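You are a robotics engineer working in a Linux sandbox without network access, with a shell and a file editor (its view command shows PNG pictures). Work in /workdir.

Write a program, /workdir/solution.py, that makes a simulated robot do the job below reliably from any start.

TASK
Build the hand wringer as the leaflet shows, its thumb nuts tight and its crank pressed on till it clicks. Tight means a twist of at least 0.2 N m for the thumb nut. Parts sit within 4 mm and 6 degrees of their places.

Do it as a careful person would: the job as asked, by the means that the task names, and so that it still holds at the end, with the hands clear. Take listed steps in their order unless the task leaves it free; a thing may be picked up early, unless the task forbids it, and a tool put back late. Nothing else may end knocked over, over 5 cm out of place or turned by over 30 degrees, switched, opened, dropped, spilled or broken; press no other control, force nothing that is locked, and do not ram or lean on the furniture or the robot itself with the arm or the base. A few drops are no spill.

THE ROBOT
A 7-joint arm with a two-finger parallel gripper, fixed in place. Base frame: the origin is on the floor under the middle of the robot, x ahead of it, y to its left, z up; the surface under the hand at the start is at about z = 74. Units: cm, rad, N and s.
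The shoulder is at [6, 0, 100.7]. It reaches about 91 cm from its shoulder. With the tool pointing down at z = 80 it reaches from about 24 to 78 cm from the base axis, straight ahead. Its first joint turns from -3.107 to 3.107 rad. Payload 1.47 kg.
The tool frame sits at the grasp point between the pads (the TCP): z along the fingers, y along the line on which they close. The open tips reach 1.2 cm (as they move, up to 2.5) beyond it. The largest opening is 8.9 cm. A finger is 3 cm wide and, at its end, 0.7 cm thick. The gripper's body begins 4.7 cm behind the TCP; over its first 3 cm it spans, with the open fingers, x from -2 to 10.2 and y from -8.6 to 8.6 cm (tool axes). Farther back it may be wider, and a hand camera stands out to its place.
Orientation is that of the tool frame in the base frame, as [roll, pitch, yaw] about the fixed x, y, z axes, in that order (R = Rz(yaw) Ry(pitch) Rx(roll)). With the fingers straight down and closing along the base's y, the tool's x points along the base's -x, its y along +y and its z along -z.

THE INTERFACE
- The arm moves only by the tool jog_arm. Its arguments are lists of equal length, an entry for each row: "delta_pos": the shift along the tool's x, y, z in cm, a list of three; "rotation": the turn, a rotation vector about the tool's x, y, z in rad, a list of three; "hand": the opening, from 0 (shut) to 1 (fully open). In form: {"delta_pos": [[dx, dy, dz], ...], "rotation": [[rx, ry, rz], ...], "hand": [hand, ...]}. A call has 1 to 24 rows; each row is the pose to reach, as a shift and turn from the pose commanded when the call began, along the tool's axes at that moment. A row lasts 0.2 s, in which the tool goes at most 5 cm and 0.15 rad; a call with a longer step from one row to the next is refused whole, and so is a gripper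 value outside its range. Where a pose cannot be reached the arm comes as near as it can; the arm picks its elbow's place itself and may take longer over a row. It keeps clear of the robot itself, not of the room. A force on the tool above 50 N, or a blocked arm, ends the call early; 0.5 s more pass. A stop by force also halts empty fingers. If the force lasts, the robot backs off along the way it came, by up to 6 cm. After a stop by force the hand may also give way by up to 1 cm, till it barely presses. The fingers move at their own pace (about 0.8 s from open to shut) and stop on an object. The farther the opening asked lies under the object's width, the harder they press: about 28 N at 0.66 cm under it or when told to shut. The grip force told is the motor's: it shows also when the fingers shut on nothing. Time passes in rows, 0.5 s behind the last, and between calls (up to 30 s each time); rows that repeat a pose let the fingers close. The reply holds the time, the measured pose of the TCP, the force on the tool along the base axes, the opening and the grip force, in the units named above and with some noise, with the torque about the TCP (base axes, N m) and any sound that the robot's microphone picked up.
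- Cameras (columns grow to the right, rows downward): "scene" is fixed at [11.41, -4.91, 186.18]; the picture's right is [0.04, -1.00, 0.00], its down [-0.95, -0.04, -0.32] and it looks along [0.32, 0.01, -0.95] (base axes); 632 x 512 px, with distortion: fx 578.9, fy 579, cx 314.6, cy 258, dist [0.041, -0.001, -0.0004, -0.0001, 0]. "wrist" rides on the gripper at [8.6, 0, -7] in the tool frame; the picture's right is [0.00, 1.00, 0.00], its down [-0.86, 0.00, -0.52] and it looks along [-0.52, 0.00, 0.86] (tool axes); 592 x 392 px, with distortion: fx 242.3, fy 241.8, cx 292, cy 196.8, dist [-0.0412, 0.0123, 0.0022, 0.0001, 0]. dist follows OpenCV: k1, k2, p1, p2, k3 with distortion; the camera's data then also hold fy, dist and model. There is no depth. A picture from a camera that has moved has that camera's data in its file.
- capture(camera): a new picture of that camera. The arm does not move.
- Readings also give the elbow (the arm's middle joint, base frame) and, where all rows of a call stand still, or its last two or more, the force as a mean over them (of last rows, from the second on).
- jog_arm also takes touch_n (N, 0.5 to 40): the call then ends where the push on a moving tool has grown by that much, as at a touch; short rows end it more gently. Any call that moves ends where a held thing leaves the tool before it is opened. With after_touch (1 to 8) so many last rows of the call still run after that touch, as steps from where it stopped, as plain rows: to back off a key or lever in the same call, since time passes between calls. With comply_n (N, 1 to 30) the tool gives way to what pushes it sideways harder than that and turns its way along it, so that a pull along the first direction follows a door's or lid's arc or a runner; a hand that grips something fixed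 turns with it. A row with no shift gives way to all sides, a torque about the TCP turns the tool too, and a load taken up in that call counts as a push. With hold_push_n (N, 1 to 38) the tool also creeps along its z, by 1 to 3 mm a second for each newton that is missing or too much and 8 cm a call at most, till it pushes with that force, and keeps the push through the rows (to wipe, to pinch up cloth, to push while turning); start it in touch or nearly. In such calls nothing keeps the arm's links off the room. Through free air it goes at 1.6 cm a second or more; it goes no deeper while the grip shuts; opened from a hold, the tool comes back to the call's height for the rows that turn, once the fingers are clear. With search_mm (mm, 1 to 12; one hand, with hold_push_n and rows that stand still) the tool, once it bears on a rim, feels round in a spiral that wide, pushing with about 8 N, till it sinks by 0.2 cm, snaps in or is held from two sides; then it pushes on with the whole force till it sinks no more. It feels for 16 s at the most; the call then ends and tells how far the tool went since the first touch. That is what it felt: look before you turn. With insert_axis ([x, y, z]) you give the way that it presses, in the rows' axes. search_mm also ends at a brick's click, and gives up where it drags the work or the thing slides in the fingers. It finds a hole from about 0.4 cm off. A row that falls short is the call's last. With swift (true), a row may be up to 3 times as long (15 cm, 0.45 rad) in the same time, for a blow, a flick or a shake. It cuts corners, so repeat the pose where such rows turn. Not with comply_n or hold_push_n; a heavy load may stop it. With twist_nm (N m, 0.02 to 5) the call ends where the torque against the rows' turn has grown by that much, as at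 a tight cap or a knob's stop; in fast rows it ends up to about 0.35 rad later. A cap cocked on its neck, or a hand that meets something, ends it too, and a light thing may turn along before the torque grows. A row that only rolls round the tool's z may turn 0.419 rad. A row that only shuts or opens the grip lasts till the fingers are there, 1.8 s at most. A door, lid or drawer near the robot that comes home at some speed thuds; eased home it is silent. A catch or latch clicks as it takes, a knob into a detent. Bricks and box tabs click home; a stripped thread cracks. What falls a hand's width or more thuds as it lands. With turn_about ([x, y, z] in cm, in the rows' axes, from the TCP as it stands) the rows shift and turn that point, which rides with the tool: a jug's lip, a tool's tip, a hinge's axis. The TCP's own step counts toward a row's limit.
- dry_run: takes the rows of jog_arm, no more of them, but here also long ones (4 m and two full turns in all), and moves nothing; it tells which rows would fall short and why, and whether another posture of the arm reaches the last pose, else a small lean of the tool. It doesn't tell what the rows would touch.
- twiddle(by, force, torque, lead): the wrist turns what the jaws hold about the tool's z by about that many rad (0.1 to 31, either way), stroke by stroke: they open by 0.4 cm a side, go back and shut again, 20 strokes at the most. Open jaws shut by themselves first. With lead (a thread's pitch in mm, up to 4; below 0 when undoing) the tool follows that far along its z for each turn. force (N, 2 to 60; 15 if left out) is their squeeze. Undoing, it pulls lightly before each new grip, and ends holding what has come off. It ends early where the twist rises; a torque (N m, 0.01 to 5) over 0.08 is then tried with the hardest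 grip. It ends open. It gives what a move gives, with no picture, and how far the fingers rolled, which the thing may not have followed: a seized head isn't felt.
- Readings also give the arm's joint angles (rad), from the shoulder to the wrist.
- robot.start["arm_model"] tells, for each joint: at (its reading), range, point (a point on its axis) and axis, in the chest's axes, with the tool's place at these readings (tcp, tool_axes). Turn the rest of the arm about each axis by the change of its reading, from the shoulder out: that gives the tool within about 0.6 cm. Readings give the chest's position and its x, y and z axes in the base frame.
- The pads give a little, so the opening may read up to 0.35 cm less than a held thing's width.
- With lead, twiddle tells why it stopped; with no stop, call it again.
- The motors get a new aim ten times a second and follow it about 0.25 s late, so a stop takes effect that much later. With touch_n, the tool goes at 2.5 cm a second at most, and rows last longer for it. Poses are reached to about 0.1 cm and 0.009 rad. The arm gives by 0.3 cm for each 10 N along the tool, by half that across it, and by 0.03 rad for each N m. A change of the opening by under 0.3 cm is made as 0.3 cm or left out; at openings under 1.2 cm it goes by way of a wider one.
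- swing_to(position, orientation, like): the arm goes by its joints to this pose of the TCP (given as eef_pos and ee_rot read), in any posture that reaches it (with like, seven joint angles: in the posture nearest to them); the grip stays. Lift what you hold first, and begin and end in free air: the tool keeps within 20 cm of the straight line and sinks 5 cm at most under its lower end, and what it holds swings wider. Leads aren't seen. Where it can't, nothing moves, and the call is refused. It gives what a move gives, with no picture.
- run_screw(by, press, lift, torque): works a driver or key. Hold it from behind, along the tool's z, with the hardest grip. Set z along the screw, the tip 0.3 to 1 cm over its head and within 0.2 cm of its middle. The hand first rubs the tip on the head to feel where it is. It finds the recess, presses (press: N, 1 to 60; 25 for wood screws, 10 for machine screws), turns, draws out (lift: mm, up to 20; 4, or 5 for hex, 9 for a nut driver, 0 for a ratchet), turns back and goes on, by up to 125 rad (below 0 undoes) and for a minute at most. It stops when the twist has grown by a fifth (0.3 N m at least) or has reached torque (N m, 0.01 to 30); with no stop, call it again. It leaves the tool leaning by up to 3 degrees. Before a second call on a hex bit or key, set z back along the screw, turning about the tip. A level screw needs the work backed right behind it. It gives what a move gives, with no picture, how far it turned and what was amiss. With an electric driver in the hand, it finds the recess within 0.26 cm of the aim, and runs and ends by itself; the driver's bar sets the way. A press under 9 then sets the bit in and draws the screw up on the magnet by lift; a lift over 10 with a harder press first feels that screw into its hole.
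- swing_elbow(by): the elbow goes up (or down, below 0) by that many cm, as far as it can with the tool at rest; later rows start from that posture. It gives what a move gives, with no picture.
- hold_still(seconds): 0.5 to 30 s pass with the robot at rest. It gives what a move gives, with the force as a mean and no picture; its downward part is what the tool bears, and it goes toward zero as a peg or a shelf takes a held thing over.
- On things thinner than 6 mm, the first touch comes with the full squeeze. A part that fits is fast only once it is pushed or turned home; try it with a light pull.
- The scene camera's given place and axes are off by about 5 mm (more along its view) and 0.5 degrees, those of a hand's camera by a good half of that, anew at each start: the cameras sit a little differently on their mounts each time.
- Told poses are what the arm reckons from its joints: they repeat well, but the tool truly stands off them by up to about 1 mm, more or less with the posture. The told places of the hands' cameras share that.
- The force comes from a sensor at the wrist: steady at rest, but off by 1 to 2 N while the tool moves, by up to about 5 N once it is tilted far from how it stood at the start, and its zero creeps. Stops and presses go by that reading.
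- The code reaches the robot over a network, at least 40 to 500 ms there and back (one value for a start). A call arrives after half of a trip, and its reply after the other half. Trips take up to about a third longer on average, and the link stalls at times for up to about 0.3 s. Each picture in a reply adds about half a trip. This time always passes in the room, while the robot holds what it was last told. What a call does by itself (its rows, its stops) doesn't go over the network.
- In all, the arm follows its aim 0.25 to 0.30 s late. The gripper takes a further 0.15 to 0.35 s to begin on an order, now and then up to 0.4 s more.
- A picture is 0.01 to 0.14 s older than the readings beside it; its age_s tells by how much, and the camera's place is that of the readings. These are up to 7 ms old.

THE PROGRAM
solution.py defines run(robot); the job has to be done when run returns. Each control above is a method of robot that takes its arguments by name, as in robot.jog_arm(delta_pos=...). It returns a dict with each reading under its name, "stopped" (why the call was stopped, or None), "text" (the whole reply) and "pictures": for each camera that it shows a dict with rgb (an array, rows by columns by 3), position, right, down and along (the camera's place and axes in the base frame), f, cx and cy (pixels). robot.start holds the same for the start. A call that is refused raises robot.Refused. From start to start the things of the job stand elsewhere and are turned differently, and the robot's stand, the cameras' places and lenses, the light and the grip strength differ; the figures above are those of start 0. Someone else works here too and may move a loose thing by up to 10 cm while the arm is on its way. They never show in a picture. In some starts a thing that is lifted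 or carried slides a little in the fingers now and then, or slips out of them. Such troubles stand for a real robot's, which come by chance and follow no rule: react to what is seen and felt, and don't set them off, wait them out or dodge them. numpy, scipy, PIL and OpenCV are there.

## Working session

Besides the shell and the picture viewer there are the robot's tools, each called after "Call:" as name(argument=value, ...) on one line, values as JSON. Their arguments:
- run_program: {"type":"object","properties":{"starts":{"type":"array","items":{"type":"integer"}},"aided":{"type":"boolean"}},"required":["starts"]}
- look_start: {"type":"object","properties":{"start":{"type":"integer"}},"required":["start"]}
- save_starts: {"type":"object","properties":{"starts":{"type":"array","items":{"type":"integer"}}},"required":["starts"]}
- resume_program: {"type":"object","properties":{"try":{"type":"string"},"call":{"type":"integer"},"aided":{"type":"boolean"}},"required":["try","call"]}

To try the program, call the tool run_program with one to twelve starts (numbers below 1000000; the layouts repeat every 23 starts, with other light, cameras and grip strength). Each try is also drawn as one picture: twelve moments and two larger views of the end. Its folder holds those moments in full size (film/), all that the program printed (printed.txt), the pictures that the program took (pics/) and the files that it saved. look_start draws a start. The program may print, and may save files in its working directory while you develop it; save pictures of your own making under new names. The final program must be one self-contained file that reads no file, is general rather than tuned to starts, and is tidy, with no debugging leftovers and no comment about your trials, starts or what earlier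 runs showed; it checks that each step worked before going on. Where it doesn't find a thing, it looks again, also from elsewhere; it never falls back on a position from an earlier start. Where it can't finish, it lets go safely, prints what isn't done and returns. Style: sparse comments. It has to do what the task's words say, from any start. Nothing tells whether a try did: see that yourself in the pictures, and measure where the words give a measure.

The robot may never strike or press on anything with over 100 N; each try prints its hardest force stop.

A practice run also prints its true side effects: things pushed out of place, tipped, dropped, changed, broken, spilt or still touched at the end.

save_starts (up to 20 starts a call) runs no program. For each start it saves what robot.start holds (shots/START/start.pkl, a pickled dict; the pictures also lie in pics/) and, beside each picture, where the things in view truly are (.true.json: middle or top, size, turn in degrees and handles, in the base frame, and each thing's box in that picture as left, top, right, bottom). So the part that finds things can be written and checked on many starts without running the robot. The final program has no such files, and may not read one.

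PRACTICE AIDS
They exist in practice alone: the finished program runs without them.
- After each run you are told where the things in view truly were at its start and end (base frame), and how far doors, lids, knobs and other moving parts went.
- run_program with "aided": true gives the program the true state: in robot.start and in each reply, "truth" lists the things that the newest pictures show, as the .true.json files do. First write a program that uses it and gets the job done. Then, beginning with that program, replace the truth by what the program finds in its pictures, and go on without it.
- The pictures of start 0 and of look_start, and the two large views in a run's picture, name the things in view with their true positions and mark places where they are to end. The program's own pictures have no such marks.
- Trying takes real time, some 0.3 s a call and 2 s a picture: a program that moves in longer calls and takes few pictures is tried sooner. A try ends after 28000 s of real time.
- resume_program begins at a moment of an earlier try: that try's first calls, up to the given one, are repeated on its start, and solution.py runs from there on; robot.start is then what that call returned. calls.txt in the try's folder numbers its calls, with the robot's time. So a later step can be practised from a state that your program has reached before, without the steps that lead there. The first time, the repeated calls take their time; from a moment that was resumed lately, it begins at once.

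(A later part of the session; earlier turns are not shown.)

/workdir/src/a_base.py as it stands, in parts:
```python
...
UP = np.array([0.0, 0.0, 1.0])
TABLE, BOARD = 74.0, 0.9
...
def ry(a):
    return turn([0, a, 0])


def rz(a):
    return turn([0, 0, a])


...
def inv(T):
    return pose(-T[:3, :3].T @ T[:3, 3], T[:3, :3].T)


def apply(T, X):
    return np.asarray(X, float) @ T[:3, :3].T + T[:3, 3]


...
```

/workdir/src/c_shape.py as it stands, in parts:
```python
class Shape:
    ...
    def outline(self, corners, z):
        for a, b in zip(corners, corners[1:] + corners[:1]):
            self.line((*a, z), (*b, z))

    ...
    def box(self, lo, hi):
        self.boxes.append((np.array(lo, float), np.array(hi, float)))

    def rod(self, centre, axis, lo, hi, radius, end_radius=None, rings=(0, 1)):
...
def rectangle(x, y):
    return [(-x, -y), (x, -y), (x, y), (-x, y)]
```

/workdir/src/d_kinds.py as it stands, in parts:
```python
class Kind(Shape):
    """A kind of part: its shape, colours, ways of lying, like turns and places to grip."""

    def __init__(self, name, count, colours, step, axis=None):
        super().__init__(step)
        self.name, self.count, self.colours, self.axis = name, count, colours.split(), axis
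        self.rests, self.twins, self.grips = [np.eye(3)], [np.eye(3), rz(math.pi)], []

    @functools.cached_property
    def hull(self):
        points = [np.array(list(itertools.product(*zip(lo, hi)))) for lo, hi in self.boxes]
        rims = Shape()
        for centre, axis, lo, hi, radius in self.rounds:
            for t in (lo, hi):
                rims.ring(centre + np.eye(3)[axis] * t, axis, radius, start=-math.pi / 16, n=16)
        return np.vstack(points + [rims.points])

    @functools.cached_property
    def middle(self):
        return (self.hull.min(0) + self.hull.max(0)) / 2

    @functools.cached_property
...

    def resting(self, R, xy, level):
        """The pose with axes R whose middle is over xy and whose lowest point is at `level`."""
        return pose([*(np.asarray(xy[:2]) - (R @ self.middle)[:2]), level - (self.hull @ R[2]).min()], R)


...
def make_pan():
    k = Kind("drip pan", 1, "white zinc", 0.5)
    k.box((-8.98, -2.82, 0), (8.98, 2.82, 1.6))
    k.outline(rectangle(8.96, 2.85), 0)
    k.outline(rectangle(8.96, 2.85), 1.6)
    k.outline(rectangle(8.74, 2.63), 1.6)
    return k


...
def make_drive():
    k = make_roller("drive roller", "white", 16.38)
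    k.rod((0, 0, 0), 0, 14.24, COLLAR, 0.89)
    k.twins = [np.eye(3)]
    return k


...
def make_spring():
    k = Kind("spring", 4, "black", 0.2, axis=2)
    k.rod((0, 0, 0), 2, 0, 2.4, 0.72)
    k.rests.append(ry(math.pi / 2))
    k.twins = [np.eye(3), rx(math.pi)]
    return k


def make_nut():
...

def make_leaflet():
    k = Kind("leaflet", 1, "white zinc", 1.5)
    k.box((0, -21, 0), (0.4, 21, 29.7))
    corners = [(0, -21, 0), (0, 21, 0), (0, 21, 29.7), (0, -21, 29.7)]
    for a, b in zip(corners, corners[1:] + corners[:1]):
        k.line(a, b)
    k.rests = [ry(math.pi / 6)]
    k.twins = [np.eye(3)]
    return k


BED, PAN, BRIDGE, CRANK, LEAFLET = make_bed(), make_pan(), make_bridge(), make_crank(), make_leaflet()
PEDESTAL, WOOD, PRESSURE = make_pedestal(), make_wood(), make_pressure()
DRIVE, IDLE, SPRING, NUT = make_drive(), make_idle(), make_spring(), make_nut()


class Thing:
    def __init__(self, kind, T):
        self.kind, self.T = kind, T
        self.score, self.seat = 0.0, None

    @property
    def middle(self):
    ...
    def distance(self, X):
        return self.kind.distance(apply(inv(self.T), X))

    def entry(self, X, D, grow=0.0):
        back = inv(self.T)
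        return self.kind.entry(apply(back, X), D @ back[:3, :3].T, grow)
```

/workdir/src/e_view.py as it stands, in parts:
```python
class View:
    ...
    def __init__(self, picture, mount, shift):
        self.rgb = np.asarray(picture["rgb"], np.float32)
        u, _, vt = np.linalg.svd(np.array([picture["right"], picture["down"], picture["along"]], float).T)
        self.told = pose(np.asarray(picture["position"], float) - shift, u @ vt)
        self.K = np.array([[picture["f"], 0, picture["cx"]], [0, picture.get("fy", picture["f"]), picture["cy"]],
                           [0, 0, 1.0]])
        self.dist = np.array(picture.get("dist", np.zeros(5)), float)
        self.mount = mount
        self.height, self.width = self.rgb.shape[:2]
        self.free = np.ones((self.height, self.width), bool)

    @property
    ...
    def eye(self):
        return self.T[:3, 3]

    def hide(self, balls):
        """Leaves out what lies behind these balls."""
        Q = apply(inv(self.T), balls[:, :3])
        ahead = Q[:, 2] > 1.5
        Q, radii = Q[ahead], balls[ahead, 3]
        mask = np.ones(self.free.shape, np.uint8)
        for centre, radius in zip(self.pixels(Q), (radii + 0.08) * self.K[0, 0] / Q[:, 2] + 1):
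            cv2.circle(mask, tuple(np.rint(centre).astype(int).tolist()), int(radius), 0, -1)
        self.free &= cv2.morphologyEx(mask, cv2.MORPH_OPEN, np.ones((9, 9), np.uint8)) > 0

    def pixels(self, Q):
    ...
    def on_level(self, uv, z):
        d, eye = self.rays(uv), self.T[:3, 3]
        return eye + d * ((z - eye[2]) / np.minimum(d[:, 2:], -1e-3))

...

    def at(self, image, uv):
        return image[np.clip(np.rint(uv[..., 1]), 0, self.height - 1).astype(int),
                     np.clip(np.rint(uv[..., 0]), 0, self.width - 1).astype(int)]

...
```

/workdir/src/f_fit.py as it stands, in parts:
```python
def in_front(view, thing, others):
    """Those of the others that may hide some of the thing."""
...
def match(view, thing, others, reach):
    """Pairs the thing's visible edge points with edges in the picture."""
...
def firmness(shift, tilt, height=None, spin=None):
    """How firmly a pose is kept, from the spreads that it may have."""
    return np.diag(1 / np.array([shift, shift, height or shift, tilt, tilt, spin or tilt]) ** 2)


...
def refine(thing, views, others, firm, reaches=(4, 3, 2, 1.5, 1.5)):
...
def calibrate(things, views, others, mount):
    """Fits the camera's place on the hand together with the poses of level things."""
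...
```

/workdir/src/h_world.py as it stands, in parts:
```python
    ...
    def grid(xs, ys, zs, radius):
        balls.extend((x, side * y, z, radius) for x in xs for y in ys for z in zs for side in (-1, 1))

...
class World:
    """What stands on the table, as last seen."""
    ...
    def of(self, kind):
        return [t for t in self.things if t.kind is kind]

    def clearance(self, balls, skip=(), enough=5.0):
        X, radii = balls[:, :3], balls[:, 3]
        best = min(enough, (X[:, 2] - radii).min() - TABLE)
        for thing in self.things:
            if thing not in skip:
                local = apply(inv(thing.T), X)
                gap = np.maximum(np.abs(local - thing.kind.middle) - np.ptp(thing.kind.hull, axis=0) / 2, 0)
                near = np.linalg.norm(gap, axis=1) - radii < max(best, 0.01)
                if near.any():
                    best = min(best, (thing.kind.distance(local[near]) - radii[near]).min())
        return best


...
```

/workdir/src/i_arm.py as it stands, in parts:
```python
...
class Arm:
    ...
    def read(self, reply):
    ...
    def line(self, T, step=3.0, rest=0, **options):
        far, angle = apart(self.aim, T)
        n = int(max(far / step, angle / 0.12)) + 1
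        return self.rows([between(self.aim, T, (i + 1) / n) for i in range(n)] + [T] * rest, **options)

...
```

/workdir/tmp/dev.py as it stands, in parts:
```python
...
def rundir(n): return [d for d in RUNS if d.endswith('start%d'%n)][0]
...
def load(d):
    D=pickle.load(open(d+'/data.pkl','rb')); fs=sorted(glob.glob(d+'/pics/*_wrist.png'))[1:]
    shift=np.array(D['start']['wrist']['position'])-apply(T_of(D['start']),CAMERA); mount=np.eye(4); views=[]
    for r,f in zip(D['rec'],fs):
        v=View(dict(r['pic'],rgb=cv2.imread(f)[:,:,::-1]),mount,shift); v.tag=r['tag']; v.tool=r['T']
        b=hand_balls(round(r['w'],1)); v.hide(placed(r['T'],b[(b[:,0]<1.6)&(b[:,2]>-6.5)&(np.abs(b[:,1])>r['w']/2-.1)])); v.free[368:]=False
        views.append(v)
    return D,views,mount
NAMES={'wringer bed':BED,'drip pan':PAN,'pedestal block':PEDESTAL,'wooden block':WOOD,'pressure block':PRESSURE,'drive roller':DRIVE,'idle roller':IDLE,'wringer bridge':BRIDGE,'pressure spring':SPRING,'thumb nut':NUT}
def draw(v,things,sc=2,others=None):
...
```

View /workdir/tmp/a.png

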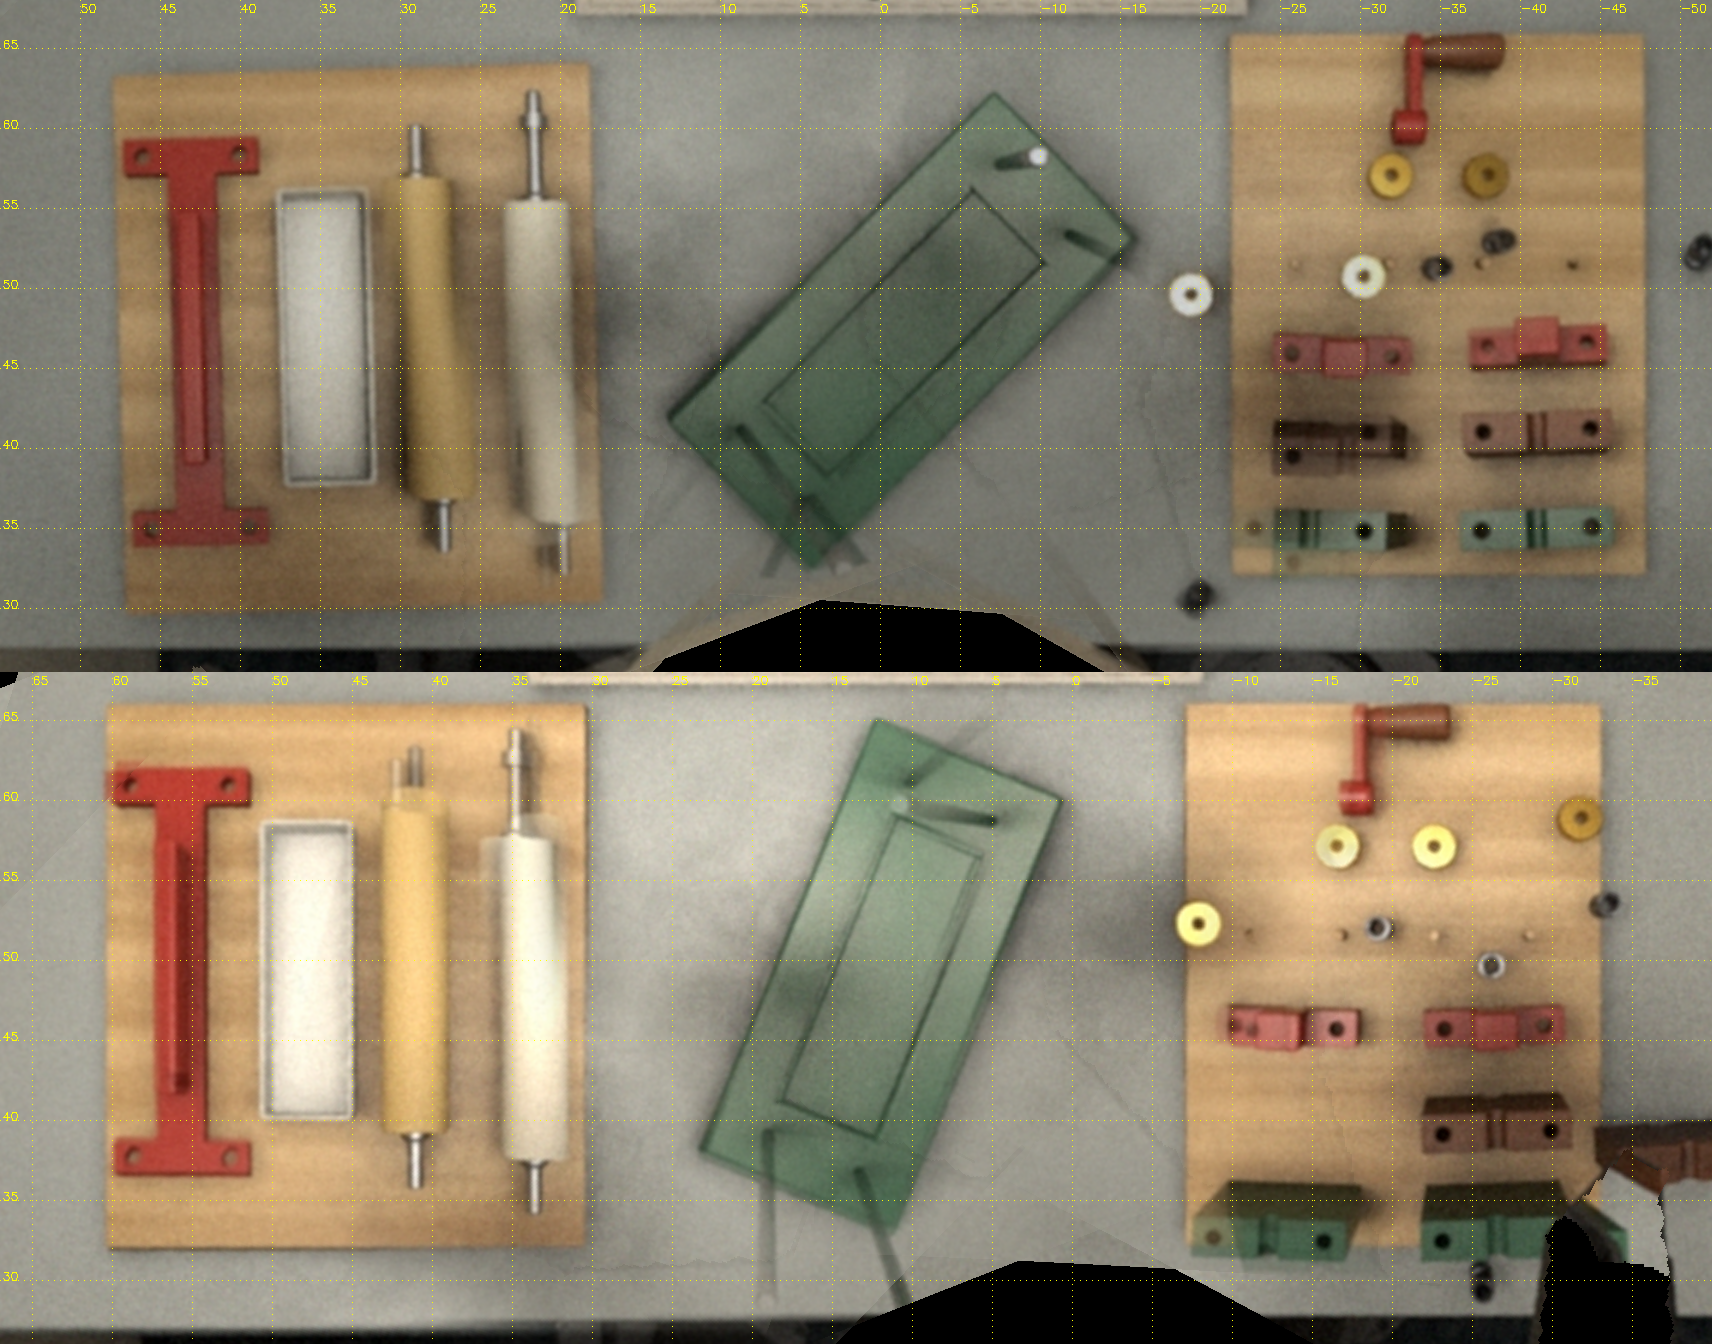

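```bash
cd /workdir; python3 - <<'EOF'
p='/workdir/src/d_kinds.py'
s=open(p).read()
a=s.index("def make_leaflet"); b=s.index("BED, PAN")
s=s[:a]+'''def make_leaflet():
    k = Kind("leaflet", 1, "pale", 0.8)
    k.box((0, -21, 0), (0.4, 21, 29.7))
    k.line((0, -21, 0.2), (0, 21, 0.2))
    for y in (-21, 21):
        k.line((0, y, 0), (0, y, 14))
    k.rests = [ry(math.pi / 6)]
    k.twins = [np.eye(3)]
    return k


def make_board(name, half_width, pegs):
    k = Kind(name, 1, "wood", 0.8)
    k.box((-17, -half_width, 0), (17, half_width, BOARD))
    k.outline(rectangle(17, half_width), BOARD)
    for y in pegs:
        k.rod((2.5, y, 0), 2, BOARD, BOARD + 1.0, 0.25, rings=(1,))
        k.twins = [np.eye(3)]
    return k


'''+s[b:]
s=s.replace('''make_spring(), make_nut()
''','''make_spring(), make_nut()
BOARDS = [make_board("roller board", 15, ()), make_board("parts board", 13, (-8.7, -2.9, 2.9, 8.7))]
SCENERY = [LEAFLET] + BOARDS
PARTS = [BRIDGE, DRIVE, IDLE, PAN, PEDESTAL, WOOD, PRESSURE, CRANK, NUT, SPRING]
''')
s=s.replace('"white zinc"','"pale"').replace('"white", 16.38','"pale", 16.38')
open(p,'w').write(s)
EOF
cat > src/e2_colour.py <<'EOF'


COLOURS = ("green", "red", "brown", "brass", "tan", "wood", "black", "pale")


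def table_tone(views):
    """The logarithm of the grey table's colour, against which all colours are judged."""
    samples = []
    for view in views:
        uv = view.grid(5)
        out = np.linalg.norm(view.on_level(uv, TABLE)[:, :2], axis=1)
        samples.append(view.at(view.rgb, uv[(out > 38) & (out < 65)]))
    light = np.log(np.vstack(samples) + 4)
    light = light[light[:, 1] > np.percentile(light[:, 1], 60) - 0.6]
    hue, mode = -np.diff(light, axis=1), np.array([-0.03, 0.0])
    for spread in (0.15, 0.1, 0.05, 0.03, 0.03):
        weight = np.exp(-((hue - mode) ** 2).sum(1) / (2 * spread ** 2))
        mode = weight @ hue / weight.sum()
    return np.median(light[weight > 0.5], axis=0)


def colour_maps(rgb, tone):
    """How well each pixel suits each of COLOURS, from 0 to 1."""
    def ramp(x, lo, hi):
        return np.clip((x - lo) / (hi - lo), 0, 1)

    light = np.log(cv2.GaussianBlur(rgb, (0, 0), 0.6) + 4) - tone.astype(np.float32)
    a, b, v = light[..., 0] - light[..., 1], light[..., 1] - light[..., 2], light.mean(2)
    glare = ramp(v, 0.25, 0.4) * ramp(a, 0.12, 0.06)
    brass = ramp(b - a, 0.27, 0.4) * ramp(a, 0.0, 0.12)
    green = ramp(0.5 * b - a, 0.02, 0.1) * ramp(b, 0.0, 0.05) * (1 - brass) * (1 - glare)
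    red = np.maximum(ramp(a - 2 * b, 0.05, 0.2), ramp(a, 0.55, 0.7)) * ramp(a, 0.12, 0.25)
    brown = ramp(a - 0.6 * b, 0.09, 0.15) * (1 - 0.8 * red) * ramp(v, -0.1, -0.3) * ramp(a, 0.15, 0.25)
    tan = ramp(b - a, 0.1, 0.15) * ramp(b - a, 0.38, 0.28) * ramp(a, 0.04, 0.1)
    wood = ramp(a + b, 0.2, 0.3) * ramp(np.abs(b - a - 0.05), 0.16, 0.1) * ramp(v, -1.4, -0.9)
    black = ramp(v, -0.55, -1.0) * ramp(np.abs(a) + np.abs(b), 0.6, 0.4) * (1 - 0.7 * green) * (1 - brown)
    pale = ramp(np.abs(a) + np.abs(b), 0.32, 0.22) * ramp(v, -1.1, -0.7) * (1 - green)
    return np.dstack([green, red, brown, np.maximum(brass, 0.7 * glare), tan, wood, black, pale])


def tint(maps, kind):
    return np.minimum(sum(maps[..., COLOURS.index(c)].astype(np.float32) for c in kind.colours), 1)
EOF
python3 - <<'EOF'
p='/workdir/src/e_view.py'
s=open(p).read()
s=s.replace("""    def at(self, image, uv):""","""    def grid(self, step, lo=(0, 0), hi=(1e4, 1e4)):
        \"\"\"The free pixels of a window, at every `step`.\"\"\"
        lo, hi = np.maximum(lo, 0), np.minimum(hi, (self.width, self.height))
        uv = np.stack(np.meshgrid(*(np.arange(a, b, step) for a, b in zip(lo, hi))), -1).reshape(-1, 2)
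        return uv[self.inside(uv)]

    def at(self, image, uv):""")
s=s.replace("(radii + 0.08) * self.K[0, 0] / Q[:, 2] + 1","(radii + 0.15) * self.K[0, 0] / Q[:, 2] + 1")
s=s.replace("self.free = np.ones((self.height, self.width), bool)","self.free = np.ones((self.height, self.width), bool)\n        self.colours = None")
open(p,'w').write(s)
EOF
cat >> src/f_fit.py <<'EOF'


def overlap(view, thing, others):
    """Pixel sums: the thing's colour inside its outline, the outline's area, and its colour in a rim around."""
    Q = apply(inv(view.T) @ thing.T, thing.kind.hull)
    uv = view.pixels(Q[Q[:, 2] > 1])
    if len(uv) == 0:
        return np.zeros(4)
    lo, hi = uv.min(0) - 8, uv.max(0) + 8
    step = max(1.0, math.sqrt(np.prod(np.minimum(hi - lo, 500)) / 1200))
    uv = view.grid(step, lo, hi)
    if len(uv) == 0:
        return np.zeros(4)
    rays = view.rays(uv)
    near, inner = thing.entry(view.eye, rays, 0.4), thing.entry(view.eye, rays)
    depth, body = np.where(np.isfinite(inner), inner, near), np.isfinite(inner)
    rim = np.isfinite(near) & ~body
    for other in in_front(view, thing, others):
        hit = other.entry(view.eye, rays, 0.05)
        body &= hit > depth - 0.2
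        rim &= (hit > depth - 0.2) if set(other.kind.colours).isdisjoint(thing.kind.colours) else np.isinf(hit)
    colour = tint(view.at(view.colours, uv), thing.kind)
    return step ** 2 * np.array([colour[body].sum(), body.sum(), colour[rim].sum(), rim.sum()])


def judge(thing, views, others):
    """How well edges and colours bear the thing out, from 0 to 1; None if too little of it is in view."""
    hits, count, sums = 0.0, 0, np.zeros(4)
    for view in views:
        m = match(view, thing, others, 1.5)
        if m:
            hits += (m.strength ** 2 / (m.strength ** 2 + 100) * np.exp(-(m.offset / 0.9) ** 2)).sum()
            count += len(m.offset)
            sums += overlap(view, thing, others)
    if count < 0.2 * len(thing.kind.points):
        return None
    inside, around = sums[0] / (sums[1] + 1), sums[2] / (sums[3] + 1)
    thing.parts = (hits / count, inside, around, count)
    return hits / count * math.sqrt(inside) * (1 if thing.kind.colours == ["pale"] else 1 - 0.8 * around)
EOF
cat > src/g_find.py <<'EOF'


@functools.lru_cache(maxsize=None)
def postures(kind):
    """Each way of lying, with the span of yaws to try and its edges and face as seen from above."""
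    found = []
    for rest in kind.rests:
        upright = kind.axis is not None and abs(rest[2, kind.axis]) > 0.9
        alike = upright or any(np.allclose(rest @ twin, rz(math.pi) @ rest) for twin in kind.twins)
        for R in [rest] if alike else [rest, rz(math.pi) @ rest]:
            model = Thing(kind, kind.resting(R, (0, 0), 0))
            points, tangents = kind.edges(apply(inv(model.T), 1000 * UP))
            X, tangents = apply(model.T, points), tangents @ R.T
            top = np.isinf(model.entry(X + 0.5 * UP, np.tile(UP, (len(X), 1)), 0.03)) | (kind is LEAFLET)
            top = np.flatnonzero(top & (np.abs(tangents[:, 2]) < 0.9))
            top = top[np.linspace(0, len(top) - 1, min(len(top), 48)).astype(int)]
            lo, hi = X[top].min(0), X[top].max(0)
            face = lo + (hi - lo) * np.random.default_rng(0).random((200, 3))
            face[:, 2] = 50
            face[:, 2] -= model.entry(face, np.tile(-UP, (200, 1)), -0.1)
            found.append((R, 0.0 if upright else math.pi, X[top], np.arctan2(tangents[top, 1], tangents[top, 0]),
                          face[np.isfinite(face[:, 2])][:20]))
    return found


class Scan:
    """Pictures laid onto level planes over a patch of the table, to search by edges and colour."""

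    def __init__(self, views, lo, hi, cell):
        self.views, self.lo, self.cell, self.layers = views, np.asarray(lo, float), cell, {}
        self.xy = np.dstack(np.meshgrid(np.arange(lo[0], hi[0], cell), np.arange(lo[1], hi[1], cell)))
        self.soft = [cv2.GaussianBlur(np.sqrt(v.rgb), (0, 0), 0.45 * cell * v.K[0, 0] / (v.eye[2] - TABLE))
                     for v in views]

    def layer(self, index):
        """Edge directions (as doubled angles) and colours at one height."""
        if index not in self.layers:
            X = np.dstack([self.xy, np.full(self.xy.shape[:2], TABLE + index * 0.3)])
            edges, colours, total = 0, 0, 1e-6
            for view, soft in zip(self.views, self.soft):
                Q = apply(inv(view.T), X).astype(np.float32)
                uv = view.pixels(Q).astype(np.float32)
                weight = view.inside(uv) * (np.maximum(Q[..., 2], 0) / (Q * Q).sum(2) * 20) ** 2
                image = cv2.remap(soft, uv, None, cv2.INTER_LINEAR)
                gx, gy = (cv2.Scharr(image, cv2.CV_32F, *d, scale=1 / 16) for d in ((1, 0), (0, 1)))
                doubled = (gx * gx - gy * gy).sum(2) + 2j * (gx * gy).sum(2)
                edges = edges + weight * doubled / (np.abs(doubled) + 2.0)
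                colours = colours + weight[..., None] * view.at(view.colours, uv)
                total = total + weight
            self.layers[index] = (ndimage.gaussian_filter((edges / total).astype(np.complex64), 0.7).ravel(),
                                  (colours / total[..., None]).astype(np.float16).reshape(-1, len(COLOURS)))
        return self.layers[index]

    def gather(self, cells, X, yaw, value):
        shifts = np.rint(X @ rz(yaw).T[:, :2] / self.cell).astype(int) @ [1, self.xy.shape[1]]
        heights = np.rint((X[:, 2] - TABLE) / 0.3).astype(int)
        return sum(value(h, heights == h, cells[:, None] + shifts[heights == h]) for h in np.unique(heights)) / len(X)

    def guesses(self, kind, level, allowed, most):
        """The likeliest poses of a kind lying at `level` in the allowed cells, with their merits."""
        found = []
        paint = functools.lru_cache(maxsize=None)(lambda h: tint(self.layer(h)[1], kind))
        for R, span, X, angles, face in postures(kind):
            X, face = X + level * UP, face + level * UP
            broad = ndimage.uniform_filter(paint(round((np.median(face[:, 2]) - TABLE) / 0.3)).reshape(allowed.shape),
                                           max(3, int(0.5 * kind.radius / self.cell)))
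            cells = np.flatnonzero(allowed & (broad > 0.2))
            best, best_yaw = np.zeros(len(cells)), np.zeros(len(cells))
            for yaw in np.arange(0, span + 1e-6, min(0.2, 2 * self.cell / np.linalg.norm(X[:, :2], axis=1).max())):
                colour = self.gather(cells, face, yaw, lambda h, _, at: paint(h).take(at, mode="clip").sum(1))
                some = np.flatnonzero(colour > 0.3)
                spin = np.exp(-2j * (angles + yaw)).astype(np.complex64)
                edge = self.gather(cells[some], X, yaw,
                                   lambda h, i, at: (self.layer(h)[0].take(at, mode="clip") @ spin[i]).real)
                merit = edge * np.sqrt(colour[some])
                better = merit > best[some]
                best[some[better]], best_yaw[some[better]] = merit[better], yaw
            spots = self.xy.reshape(-1, 2)[cells]
            for _ in range(most):
                if len(cells) and best.max() > 0.06:
                    i = best.argmax()
                    found.append((best[i], kind.resting(rz(best_yaw[i]) @ R, spots[i], level)))
                    best[np.linalg.norm(spots - spots[i], axis=1) < 0.5 * kind.radius] = 0
        return found
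EOF
cat >> tmp/dev.py <<'EOF'
def prep(n):
    d=rundir(n); D,views,mount=load(d); tone=table_tone(views[:5])
    for v in views: v.colours=colour_maps(v.rgb,tone)
    return d,D,views,mount
def truth_err(D,t):
    c=[(np.linalg.norm(np.array(s['centre'])-t.middle),s) for s in D['seen'] if NAMES.get(s['name']) is t.kind]
    return min(c,key=lambda x:x[0]) if c else (9,None)
def tilt(t): return math.degrees(math.acos(np.clip(t.T[2,2],-1,1)))
EOF
cat > tmp/t5.py <<'EOF'
exec(open('/workdir/tmp/dev.py').read())
for n in map(int,sys.argv[1:]):
    d,D,views,mount=prep(n); mount[:]=pickle.load(open(d+'/fit.pkl','rb'))[0]; sv=views[:5]
    E=np.array([v.eye[:2] for v in sv]); lo,hi=E.min(0)-30,E.max(0)+30
    scans={c:Scan(sv,lo,hi,c) for c in(.25,.5)}; known=[]
    for k in [BED]+SCENERY+PARTS:
        t0=time.time(); sc=scans[.5 if k.radius>8 else .25]; r=np.linalg.norm(sc.xy,axis=2); al=(r>24)&(r<90)
        g=sum((sc.guesses(k,l,al,k.count+2) for l in ([TABLE] if k in [BED]+SCENERY else [TABLE,TABLE+BOARD])),[]); g.sort(key=lambda x:-x[0]); t1=time.time()
        c=[]
        for m,T in g[:4+6*k.count]:
            t=Thing(k,T); refine(t,sv,known,firmness(1,.01,.15,.2),(3,2,1.5)); t.score=judge(t,sv,known) or 0; t.m=m; c.append(t)
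        c.sort(key=lambda t:-t.score); ch=[]
        for t in c:
            if all(np.linalg.norm(t.middle-o.middle)>1.2 for o in ch): ch.append(t)
        known+=ch[:k.count]
        print('%-14s %.1f %.1f'%(k.name,t1-t0,time.time()-t1),' | '.join('%.2f m%.2f e%.1f t%.0f'%(t.score,t.m,min(9,truth_err(D,t)[0]),tilt(t)) for t in ch[:k.count+1]))
    cv2.imwrite('/workdir/tmp/a.png',np.vstack([draw(sv[i],known,2)[:700] for i in (1,3)]))
EOF
python3 tmp/t5.py 100 94
```

```text
bed            0.6 0.3 0.08 m0.13 e9.0 t0 | 0.04 m0.11 e9.0 t0
leaflet        3.4 0.2 0.15 m0.23 e9.0 t30 | 0.12 m0.18 e9.0 t30
roller board   0.2 0.1 0.08 m0.13 e9.0 t0 | 0.05 m0.12 e9.0 t0
parts board    0.3 0.3 0.09 m0.11 e9.0 t0 | 0.09 m0.11 e9.0 t0
bridge         0.0 0.2 0.05 m0.10 e9.0 t1 | 0.05 m0.12 e9.0 t0
drive roller   1.9 0.4 0.13 m0.18 e9.0 t0 | 0.12 m0.18 e9.0 t0
idle roller    0.3 0.3 0.06 m0.12 e3.3 t1 | 0.05 m0.15 e6.9 t0
drip pan       0.4 0.2 0.16 m0.31 e9.0 t0 | 0.08 m0.28 e4.2 t0
pedestal block 3.0 0.5 0.16 m0.27 e9.0 t90 | 0.15 m0.21 e9.0 t90 | 0.14 m0.21 e1.8 t90
wooden block   0.7 0.4 0.15 m0.14 e3.8 t90 | 0.13 m0.11 e2.5 t0 | 0.11 m0.13 e3.6 t90
pressure block 1.0 0.5 0.10 m0.16 e9.0 t90 | 0.09 m0.16 e9.0 t90 | 0.09 m0.17 e9.0 t90
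crank          1.0 0.3 0.09 m0.20 e9.0 t90 | 0.07 m0.18 e9.0 t90
thumb nut      0.9 1.0 0.21 m0.14 e9.0 t90 | 0.18 m0.17 e9.0 t90 | 0.17 m0.12 e9.0 t90 | 0.16 m0.17 e9.0 t90 | 0.16 m0.12 e9.0 t90
spring         0.5 0.3 0.08 m0.26 e9.0 t90 | 0.06 m0.25 e9.0 t0 | 0.06 m0.23 e9.0 t0 | 0.05 m0.23 e9.0 t0 | 0.05 m0.23 e9.0 t0
bed            0.2 0.1 0.06 m0.12 e9.0 t0 | 0.05 m0.13 e4.1 t0
leaflet        2.8 0.1 0.19 m0.19 e9.0 t30 | 0.11 m0.18 e9.0 t30
roller board   0.1 0.1 0.06 m0.13 e9.0 t0 | 0.03 m0.14 e9.0 t0
parts board    0.2 0.2 0.12 m0.12 e9.0 t0 | 0.07 m0.11 e9.0 t0
bridge         0.0 0.1 0.05 m0.10 e9.0 t0 | 0.05 m0.11 e9.0 t0
drive roller   1.6 0.5 0.12 m0.19 e9.0 t0 | 0.11 m0.21 e9.0 t0
idle roller    0.0 0.2 0.04 m0.15 e5.9 t0 | 0.04 m0.13 e4.3 t0
drip pan       0.4 0.1 0.12 m0.28 e9.0 t0 | 0.11 m0.34 e9.0 t0
pedestal block 2.8 0.5 0.11 m0.20 e9.0 t90 | 0.10 m0.21 e9.0 t90 | 0.10 m0.22 e9.0 t90
wooden block   0.6 0.4 0.11 m0.12 e3.5 t90 | 0.10 m0.14 e1.8 t90 | 0.09 m0.12 e2.0 t90
pressure block 0.8 0.4 0.11 m0.15 e9.0 t90 | 0.11 m0.17 e9.0 t90 | 0.08 m0.18 e9.0 t90
crank          1.1 0.3 0.09 m0.20 e9.0 t90 | 0.09 m0.19 e9.0 t90
thumb nut      0.7 0.9 0.16 m0.11 e6.5 t180 | 0.15 m0.12 e9.0 t90 | 0.14 m0.13 e1.5 t90 | 0.14 m0.13 e1.3 t90 | 0.13 m0.12 e9.0 t90
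spring         0.5 0.4 0.10 m0.23 e9.0 t0 | 0.08 m0.27 e9.0 t90 | 0.06 m0.24 e9.0 t0 | 0.05 m0.21 e9.0 t0 | 0.05 m0.27 e9.0 t90
```

```bash
cd /workdir; sed -i 's/spin = np.exp(-2j/spin = -np.exp(-2j/' src/g_find.py; python3 tmp/t5.py 100 94
```

```text
bed            0.2 0.1 0.29 m0.38 e0.8 t1 | 0.21 m0.13 e8.7 t0
leaflet        2.6 0.1 0.85 m0.54 e9.0 t30 | 0.54 m0.38 e9.0 t29
roller board   0.1 0.1 0.49 m0.43 e9.0 t0 | 0.47 m0.27 e9.0 t0
parts board    0.2 0.2 0.44 m0.35 e9.0 t0 | 0.28 m0.30 e9.0 t1
bridge         0.0 0.2 0.54 m0.51 e0.2 t1 | 0.19 m0.16 e7.3 t1
drive roller   1.7 0.4 0.48 m0.38 e3.2 t0 | 0.24 m0.25 e9.0 t0
idle roller    0.0 0.3 0.50 m0.39 e0.1 t0 | 0.22 m0.19 e7.0 t0
drip pan       0.4 0.2 0.71 m0.61 e0.1 t1 | 0.59 m0.36 e9.0 t0
pedestal block 3.1 0.2 0.72 m0.46 e0.1 t1 | 0.59 m0.45 e0.1 t0 | 0.19 m0.40 e1.9 t90
wooden block   0.5 0.4 0.75 m0.39 e0.1 t0 | 0.71 m0.40 e0.2 t0 | 0.31 m0.30 e2.1 t90
pressure block 0.8 0.4 0.68 m0.34 e0.3 t0 | 0.60 m0.45 e0.2 t1 | 0.44 m0.35 e9.0 t0
crank          0.9 0.3 0.30 m0.36 e9.0 t90 | 0.24 m0.21 e9.0 t90
thumb nut      0.7 0.7 0.73 m0.58 e9.0 t0 | 0.71 m0.55 e9.0 t0 | 0.60 m0.37 e9.0 t0 | 0.37 m0.29 e9.0 t90
spring         0.5 0.5 0.59 m0.53 e0.1 t90 | 0.55 m0.35 e0.9 t0 | 0.50 m0.29 e0.9 t0 | 0.49 m0.27 e0.3 t0 | 0.28 m0.33 e9.0 t90
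bed            0.2 0.1 0.37 m0.36 e0.1 t0 | 0.13 m0.17 e9.0 t0
leaflet        2.5 0.1 0.76 m0.42 e9.0 t30 | 0.55 m0.37 e9.0 t29
roller board   0.1 0.1 0.53 m0.35 e9.0 t0 | 0.35 m0.34 e9.0 t0
parts board    0.2 0.2 0.35 m0.36 e9.0 t0 | 0.30 m0.25 e9.0 t0
bridge         0.0 0.2 0.69 m0.53 e0.1 t0 | 0.19 m0.16 e6.6 t1
drive roller   1.7 0.4 0.61 m0.42 e0.1 t0 | 0.29 m0.38 e3.2 t0
idle roller    0.0 0.2 0.36 m0.39 e0.2 t0 | 0.11 m0.18 e6.9 t0
drip pan       0.3 0.2 0.52 m0.58 e1.0 t1 | 0.15 m0.43 e9.0 t0
pedestal block 2.6 0.4 0.72 m0.55 e0.1 t180 | 0.60 m0.44 e0.1 t180 | 0.59 m0.38 e9.0 t91
wooden block   0.4 0.5 0.76 m0.59 e0.2 t91 | 0.68 m0.47 e0.2 t0 | 0.17 m0.17 e2.5 t91
pressure block 1.0 0.4 0.64 m0.45 e0.1 t0 | 0.62 m0.43 e0.1 t0 | 0.39 m0.32 e9.0 t90
crank          1.1 0.3 0.48 m0.44 e9.0 t90 | 0.23 m0.23 e9.0 t90
thumb nut      0.8 0.8 0.70 m0.54 e9.0 t0 | 0.69 m0.52 e0.2 t0 | 0.68 m0.50 e6.0 t0 | 0.62 m0.58 e9.0 t0
spring         0.5 0.5 0.57 m0.38 e0.1 t0 | 0.56 m0.35 e0.1 t0 | 0.50 m0.43 e0.2 t90 | 0.42 m0.37 e0.1 t0 | 0.31 m0.37 e9.0 t90
```

```bash
cd /workdir; python3 - <<'EOF'
p='/workdir/src/f_fit.py'
s=open(p).read()
a=s.index("def judge")
s=s[:a]+'''def judge(thing, views, others):
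    """Scores how well edges and colours bear the thing out; False if too little of it is in view."""
    hits, count, sums = 0.0, 0, np.zeros(4)
    for view in views:
        m = match(view, thing, others, 1.5)
        if m:
            hits += (m.strength ** 2 / (m.strength ** 2 + 100) * np.exp(-(m.offset / 0.9) ** 2)).sum()
            count += len(m.offset)
            sums += overlap(view, thing, others)
    if count < 0.25 * len(thing.kind.points):
        return False
    inside, around = sums[0] / (sums[1] + 1), sums[2] / (sums[3] + 1)
    colour = math.sqrt(inside) * (1 if thing.kind.colours == ["pale"] else 1 - 0.7 * around)
    thing.score, thing.evidence = hits / count * colour, (hits - 0.2 * count) * thing.kind.step * colour
    thing.parts = (hits / count, inside, around, count)
    return True
'''
open(p,'w').write(s)
p='/workdir/src/d_kinds.py'
s=open(p).read()
s=s.replace("self.score, self.seat = 0.0, None","self.score, self.evidence, self.seat = 0.0, 0.0, None")
s+='''
    def clashes(self, other):
        if np.linalg.norm(self.middle - other.middle) > self.kind.radius + other.kind.radius:
            return False
        return any(b.distance(apply(a.T, a.kind.marrow)).min() < -0.15 for a, b in ((self, other), (other, self)))
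'''
s=s.replace('''    def resting(''','''    @functools.cached_property
    def marrow(self):
        X = self.middle + np.ptp(self.hull, axis=0) * (np.random.default_rng(0).random((1500, 3)) - 0.5)
        return X[self.distance(X) < -0.18][:120]

    def resting(''')
open(p,'w').write(s)
p='/workdir/src/h_world.py'
s=open(p).read()
s=s.replace('''    def clearance(''','''    def loose(self):
        return [t for t in self.things if t.kind in PARTS and t.seat is None]

    def levels(self, kind, xy):
        """The heights at which a kind may lie, each with the cells where it may."""
        boards = [t for t in self.things if t.kind in BOARDS]
        if kind not in PARTS:
            return [(TABLE, True)]
        if len(boards) < len(BOARDS):
            return [(TABLE, True), (TABLE + BOARD, True)]
        X = np.c_[xy.reshape(-1, 2), np.zeros(xy.size // 2)]
        out = np.min([(np.abs(apply(inv(b.T), X))[:, :2] - b.kind.boxes[0][1][:2]).max(1) for b in boards], axis=0)
        out, slack = out.reshape(xy.shape[:2]), min(2.0, 0.4 * kind.radius)
        return [(TABLE, out > -slack), (TABLE + BOARD, out < slack)]

    def settle(self, thing, views, others, close):
        """Fits a guess to the pictures: level first, then free to tilt if that suits clearly better."""
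        wide = (7, 5) if thing.kind.radius > 8 or close else ()
        refine(thing, views, others, firmness(1.0, 0.002, 0.1, 0.2), wide + (3, 2, 1.5))
        if not judge(thing, views, others):
            return False
        if close and thing.kind in PARTS and thing.score > 0.15:
            free = Thing(thing.kind, thing.T)
            refine(free, views, others, firmness(1.0, 0.15, 0.5, 0.2), (7, 6, 5, 4, 3, 2, 1.5))
            if judge(free, views, others) and free.score > thing.score + 0.04:
                thing.T, thing.score, thing.evidence = free.T, free.score, free.evidence
        return True

    def detect(self, views, kinds, centre, radius, close=False):
        """Looks afresh for things of these kinds within `radius` of `centre`."""
        def within(thing):
            return np.linalg.norm((thing.middle - centre)[:2]) < radius

        old = [t for t in self.things if t.kind in kinds and t.seat is None and within(t)]
        firm = [t for t in self.things if t not in old]
        reach = radius + max(k.radius for k in kinds)
        eyes = np.array([v.eye[:2] for v in views])
        lo, hi = np.maximum(centre[:2] - reach, eyes.min(0) - 38), np.minimum(centre[:2] + reach, eyes.max(0) + 38)
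        scans = functools.lru_cache(maxsize=None)(lambda cell: Scan(views, lo, hi, cell))
        trials = [Thing(t.kind, t.T) for t in old]
        for kind in kinds:
            scan = scans(0.5 if kind.radius > 8 else 0.2 if close else 0.25)
            area = (np.linalg.norm(scan.xy - centre[:2], axis=2) < radius) & (np.linalg.norm(scan.xy, axis=2) > 20)
            guesses = [g for level, cells in self.levels(kind, scan.xy)
                       for g in scan.guesses(kind, level, area & cells, kind.count + 2)]
            guesses = [Thing(kind, T) for _, T in sorted(guesses, key=lambda g: -g[0])]
            guesses = (g for g in guesses if not any(g.clashes(t) for t in firm if t.kind not in BOARDS))
            trials += itertools.islice(guesses, 4 + (3 if close else 5) * kind.count)
        seen = [self.settle(t, views, firm + [o for o in old if not o.clashes(t)], close) for t in trials]
        self.things = firm + [t for t, ok in zip(old, seen) if not ok]
        self.trials = trials
        for thing in sorted(itertools.compress(trials, seen), key=lambda t: -t.evidence):
            room = close or len(self.of(thing.kind)) < thing.kind.count
            if room and thing.score > 0.25 and not any(thing.clashes(t) for t in self.things
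                                                       if (t.kind in BOARDS) == (thing.kind in BOARDS)):
                self.things.append(thing)

    def clearance(''')
open(p,'w').write(s)
EOF
cat > tmp/t6.py <<'EOF'
exec(open('/workdir/tmp/dev.py').read())
def line(D,t):
    e,s=truth_err(D,t); 
    return '%s %.2f%s%s'%(t.kind.name[:3] if t.kind not in(NUT,PAN) else t.kind.name[-3:],t.score,' e%.1f'%e if .25<e and s and (t.kind is not NUT or e<2) else '',' t%.0f/%s'%(tilt(t),s['tilt'] if e<2 else '?') if t.kind not in(DRIVE,IDLE,CRANK,LEAFLET) and (tilt(t)>2 or (e<2 and s['tilt']>2)) else '')
for n in map(int,sys.argv[1:]):
    d,D,views,mount=prep(n); sv=views[:5]; w=World(); t0=time.time(); o=np.zeros(3)
    w.detect(sv,[BED]+SCENERY,o,92)
    calibrate(w.of(BED),views[:8],w.things,mount)
    w.detect(sv,PARTS[:4],o,92); w.detect(sv,PARTS[4:],o,92)
    w.things.sort(key=lambda t:([BED]+SCENERY+PARTS).index(t.kind))
    print(n,'%.0fs'%(time.time()-t0),len(w.things),' | '.join(line(D,t) for t in w.things),flush=True)
    pickle.dump((mount,[(t.kind.name,t.T) for t in w.things]),open(d+'/fit2.pkl','wb'))
EOF
export OMP_NUM_THREADS=1 OPENBLAS_NUM_THREADS=1; (python3 tmp/t6.py 92 93 94 95 96 97 99 > tmp/o1.txt 2>&1 &  python3 tmp/t6.py 100 101 103 104 107 109 113 > tmp/o2.txt 2>&1; wait); cat tmp/o1.txt tmp/o2.txt
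```

```text
92 16s 22 lea 0.72 | rol 0.38 | par 0.36 | bri 0.37 e0.5 | dri 0.29 e3.2 | idl 0.30 e0.4 | pan 0.50 e0.8 | ped 0.32 e0.3 | ped 0.25 e3.3 t90/? | woo 0.47 e0.4 | woo 0.37 e0.4 | pre 0.34 | pre 0.33 e0.3 | cra 0.33 | nut 0.40 t180/? | nut 0.42 t180/? | nut 0.35 t180/0 | nut 0.38 t180/? | spr 0.34 | spr 0.30 e0.6 | spr 0.28 e47.1 t90/? | spr 0.25 e48.8 t90/?
93 16s 23 bed 0.51 | lea 0.54 | rol 0.53 | par 0.48 | bri 0.66 | dri 0.63 | idl 0.33 e0.3 | pan 0.61 | ped 0.66 | ped 0.59 | woo 0.66 | woo 0.69 | pre 0.70 | pre 0.40 e0.5 t0/7 | cra 0.50 | nut 0.69 | nut 0.67 | nut 0.72 | nut 0.68 | spr 0.50 | spr 0.46 | spr 0.64 | spr 0.61
94 16s 23 bed 0.32 | lea 0.46 | rol 0.42 | par 0.37 | bri 0.68 | dri 0.63 | idl 0.37 e0.3 | pan 0.56 | ped 0.71 | ped 0.63 | woo 0.64 | woo 0.67 t90/90 | pre 0.59 | pre 0.63 | cra 0.46 | nut 0.63 | nut 0.64 | nut 0.66 | nut 0.60 | spr 0.48 e0.3 t90/90 | spr 0.51 | spr 0.52 | spr 0.47
95 15s 23 bed 0.38 e0.5 | lea 0.56 | rol 0.40 | par 0.46 | bri 0.66 e0.7 | dri 0.60 e0.6 | idl 0.36 e0.7 | pan 0.56 e0.7 | ped 0.73 e0.4 | ped 0.64 e0.5 | woo 0.73 e0.5 | woo 0.60 e0.5 | pre 0.70 e0.6 | pre 0.50 e0.5 | cra 0.32 | nut 0.60 | nut 0.69 | nut 0.71 | nut 0.27 e0.9 t90/14 | spr 0.51 e0.5 | spr 0.59 e0.4 | spr 0.43 e0.6 | spr 0.50 e0.7
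96 16s 23 bed 0.58 | lea 0.75 | rol 0.51 | par 0.44 | bri 0.79 | dri 0.52 e0.4 | idl 0.51 e0.3 | pan 0.58 | ped 0.65 | ped 0.70 | woo 0.77 | woo 0.41 e0.3 | pre 0.71 | pre 0.45 e0.4 t0/7 | cra 0.51 | nut 0.73 | nut 0.73 | nut 0.73 | nut 0.65 | spr 0.51 | spr 0.71 | spr 0.62 | spr 0.58
97 15s 23 bed 0.54 | lea 0.53 | rol 0.50 | par 0.36 | bri 0.77 | dri 0.59 e0.3 | idl 0.50 | pan 0.58 | ped 0.69 | ped 0.69 | woo 0.74 | woo 0.38 e0.5 t0/10 | pre 0.70 | pre 0.71 | cra 0.57 | nut 0.75 | nut 0.70 | nut 0.74 | nut 0.70 | spr 0.52 | spr 0.58 | spr 0.55 | spr 0.50
99 14s 22 bed 0.55 | lea 0.51 | rol 0.55 | par 0.45 | bri 0.52 e0.3 | dri 0.46 e0.4 | pan 0.51 | ped 0.53 | ped 0.57 | woo 0.49 | woo 0.52 | pre 0.55 | pre 0.32 e0.4 t0/7 | cra 0.46 | nut 0.52 | nut 0.61 | nut 0.58 | nut 0.27 | spr 0.43 | spr 0.51 | spr 0.36 | spr 0.37
100 17s 23 bed 0.54 | lea 0.81 | rol 0.47 | par 0.48 | bri 0.75 | dri 0.58 e3.6 | idl 0.53 | pan 0.66 | ped 0.72 | ped 0.60 | woo 0.76 | woo 0.71 | pre 0.68 | pre 0.68 | cra 0.27 | nut 0.74 | nut 0.70 | nut 0.37 t180/? | nut 0.26 t90/? | spr 0.58 t90/90 | spr 0.62 | spr 0.49 e0.4 | spr 0.45 e0.3
101 16s 23 bed 0.42 | lea 0.69 | rol 0.54 | par 0.48 | bri 0.69 | dri 0.63 | idl 0.41 | pan 0.59 | ped 0.59 | ped 0.27 e0.4 | woo 0.60 | woo 0.44 e0.4 t0/7 | pre 0.53 | pre 0.45 | cra 0.26 | nut 0.57 | nut 0.62 | nut 0.58 | nut 0.67 | spr 0.44 | spr 0.43 | spr 0.47 e0.3 | spr 0.52 e0.3
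103 16s 23 bed 0.54 | lea 0.78 | rol 0.54 | par 0.39 | bri 0.71 | dri 0.63 | idl 0.30 e0.4 | pan 0.62 | ped 0.64 | ped 0.65 | woo 0.67 | woo 0.69 | pre 0.60 | pre 0.62 | cra 0.28 | nut 0.65 | nut 0.63 | nut 0.73 | nut 0.65 | spr 0.55 | spr 0.49 | spr 0.48 | spr 0.50 e0.3
104 15s 21 bed 0.44 e0.3 | lea 0.41 | rol 0.45 | par 0.41 | bri 0.36 e0.4 | dri 0.57 e0.3 | idl 0.42 e0.4 | pan 0.52 e0.3 | ped 0.66 | woo 0.79 | pre 0.55 | pre 0.67 | cra 0.45 | nut 0.65 | nut 0.70 | nut 0.65 | nut 0.51 | spr 0.51 | spr 0.40 | spr 0.47 | spr 0.25 e9.2 t90/?
107 15s 23 bed 0.42 e0.6 | lea 0.47 | rol 0.34 | par 0.30 | bri 0.51 e0.8 | dri 0.54 e0.6 | idl 0.31 e0.4 | pan 0.54 e0.6 | ped 0.44 e0.6 | ped 0.50 e0.5 | woo 0.62 e0.6 | woo 0.40 e0.5 | pre 0.56 e0.6 | pre 0.55 e0.7 | cra 0.41 | nut 0.55 | nut 0.48 e0.6 | nut 0.55 | nut 0.54 | spr 0.37 e0.6 | spr 0.42 e0.7 | spr 0.43 e0.7 | spr 0.31 e0.6
109 15s 23 bed 0.47 | lea 0.54 | rol 0.35 | par 0.29 | bri 0.64 | dri 0.53 e0.3 | idl 0.33 | pan 0.52 | ped 0.56 | ped 0.54 | woo 0.66 | woo 0.63 | pre 0.58 | pre 0.63 | cra 0.47 | nut 0.55 | nut 0.69 | nut 0.62 | nut 0.60 | spr 0.38 | spr 0.51 t90/90 | spr 0.43 | spr 0.36 e0.5
113 14s 22 bed 0.56 | lea 0.52 | rol 0.52 | par 0.52 | bri 0.70 | dri 0.56 e0.3 | idl 0.44 | pan 0.60 | ped 0.72 | ped 0.61 | woo 0.67 | woo 0.67 | pre 0.65 | pre 0.69 | cra 0.54 | nut 0.62 | nut 0.73 | nut 0.70 | spr 0.58 | spr 0.57 | spr 0.54 | spr 0.40
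```

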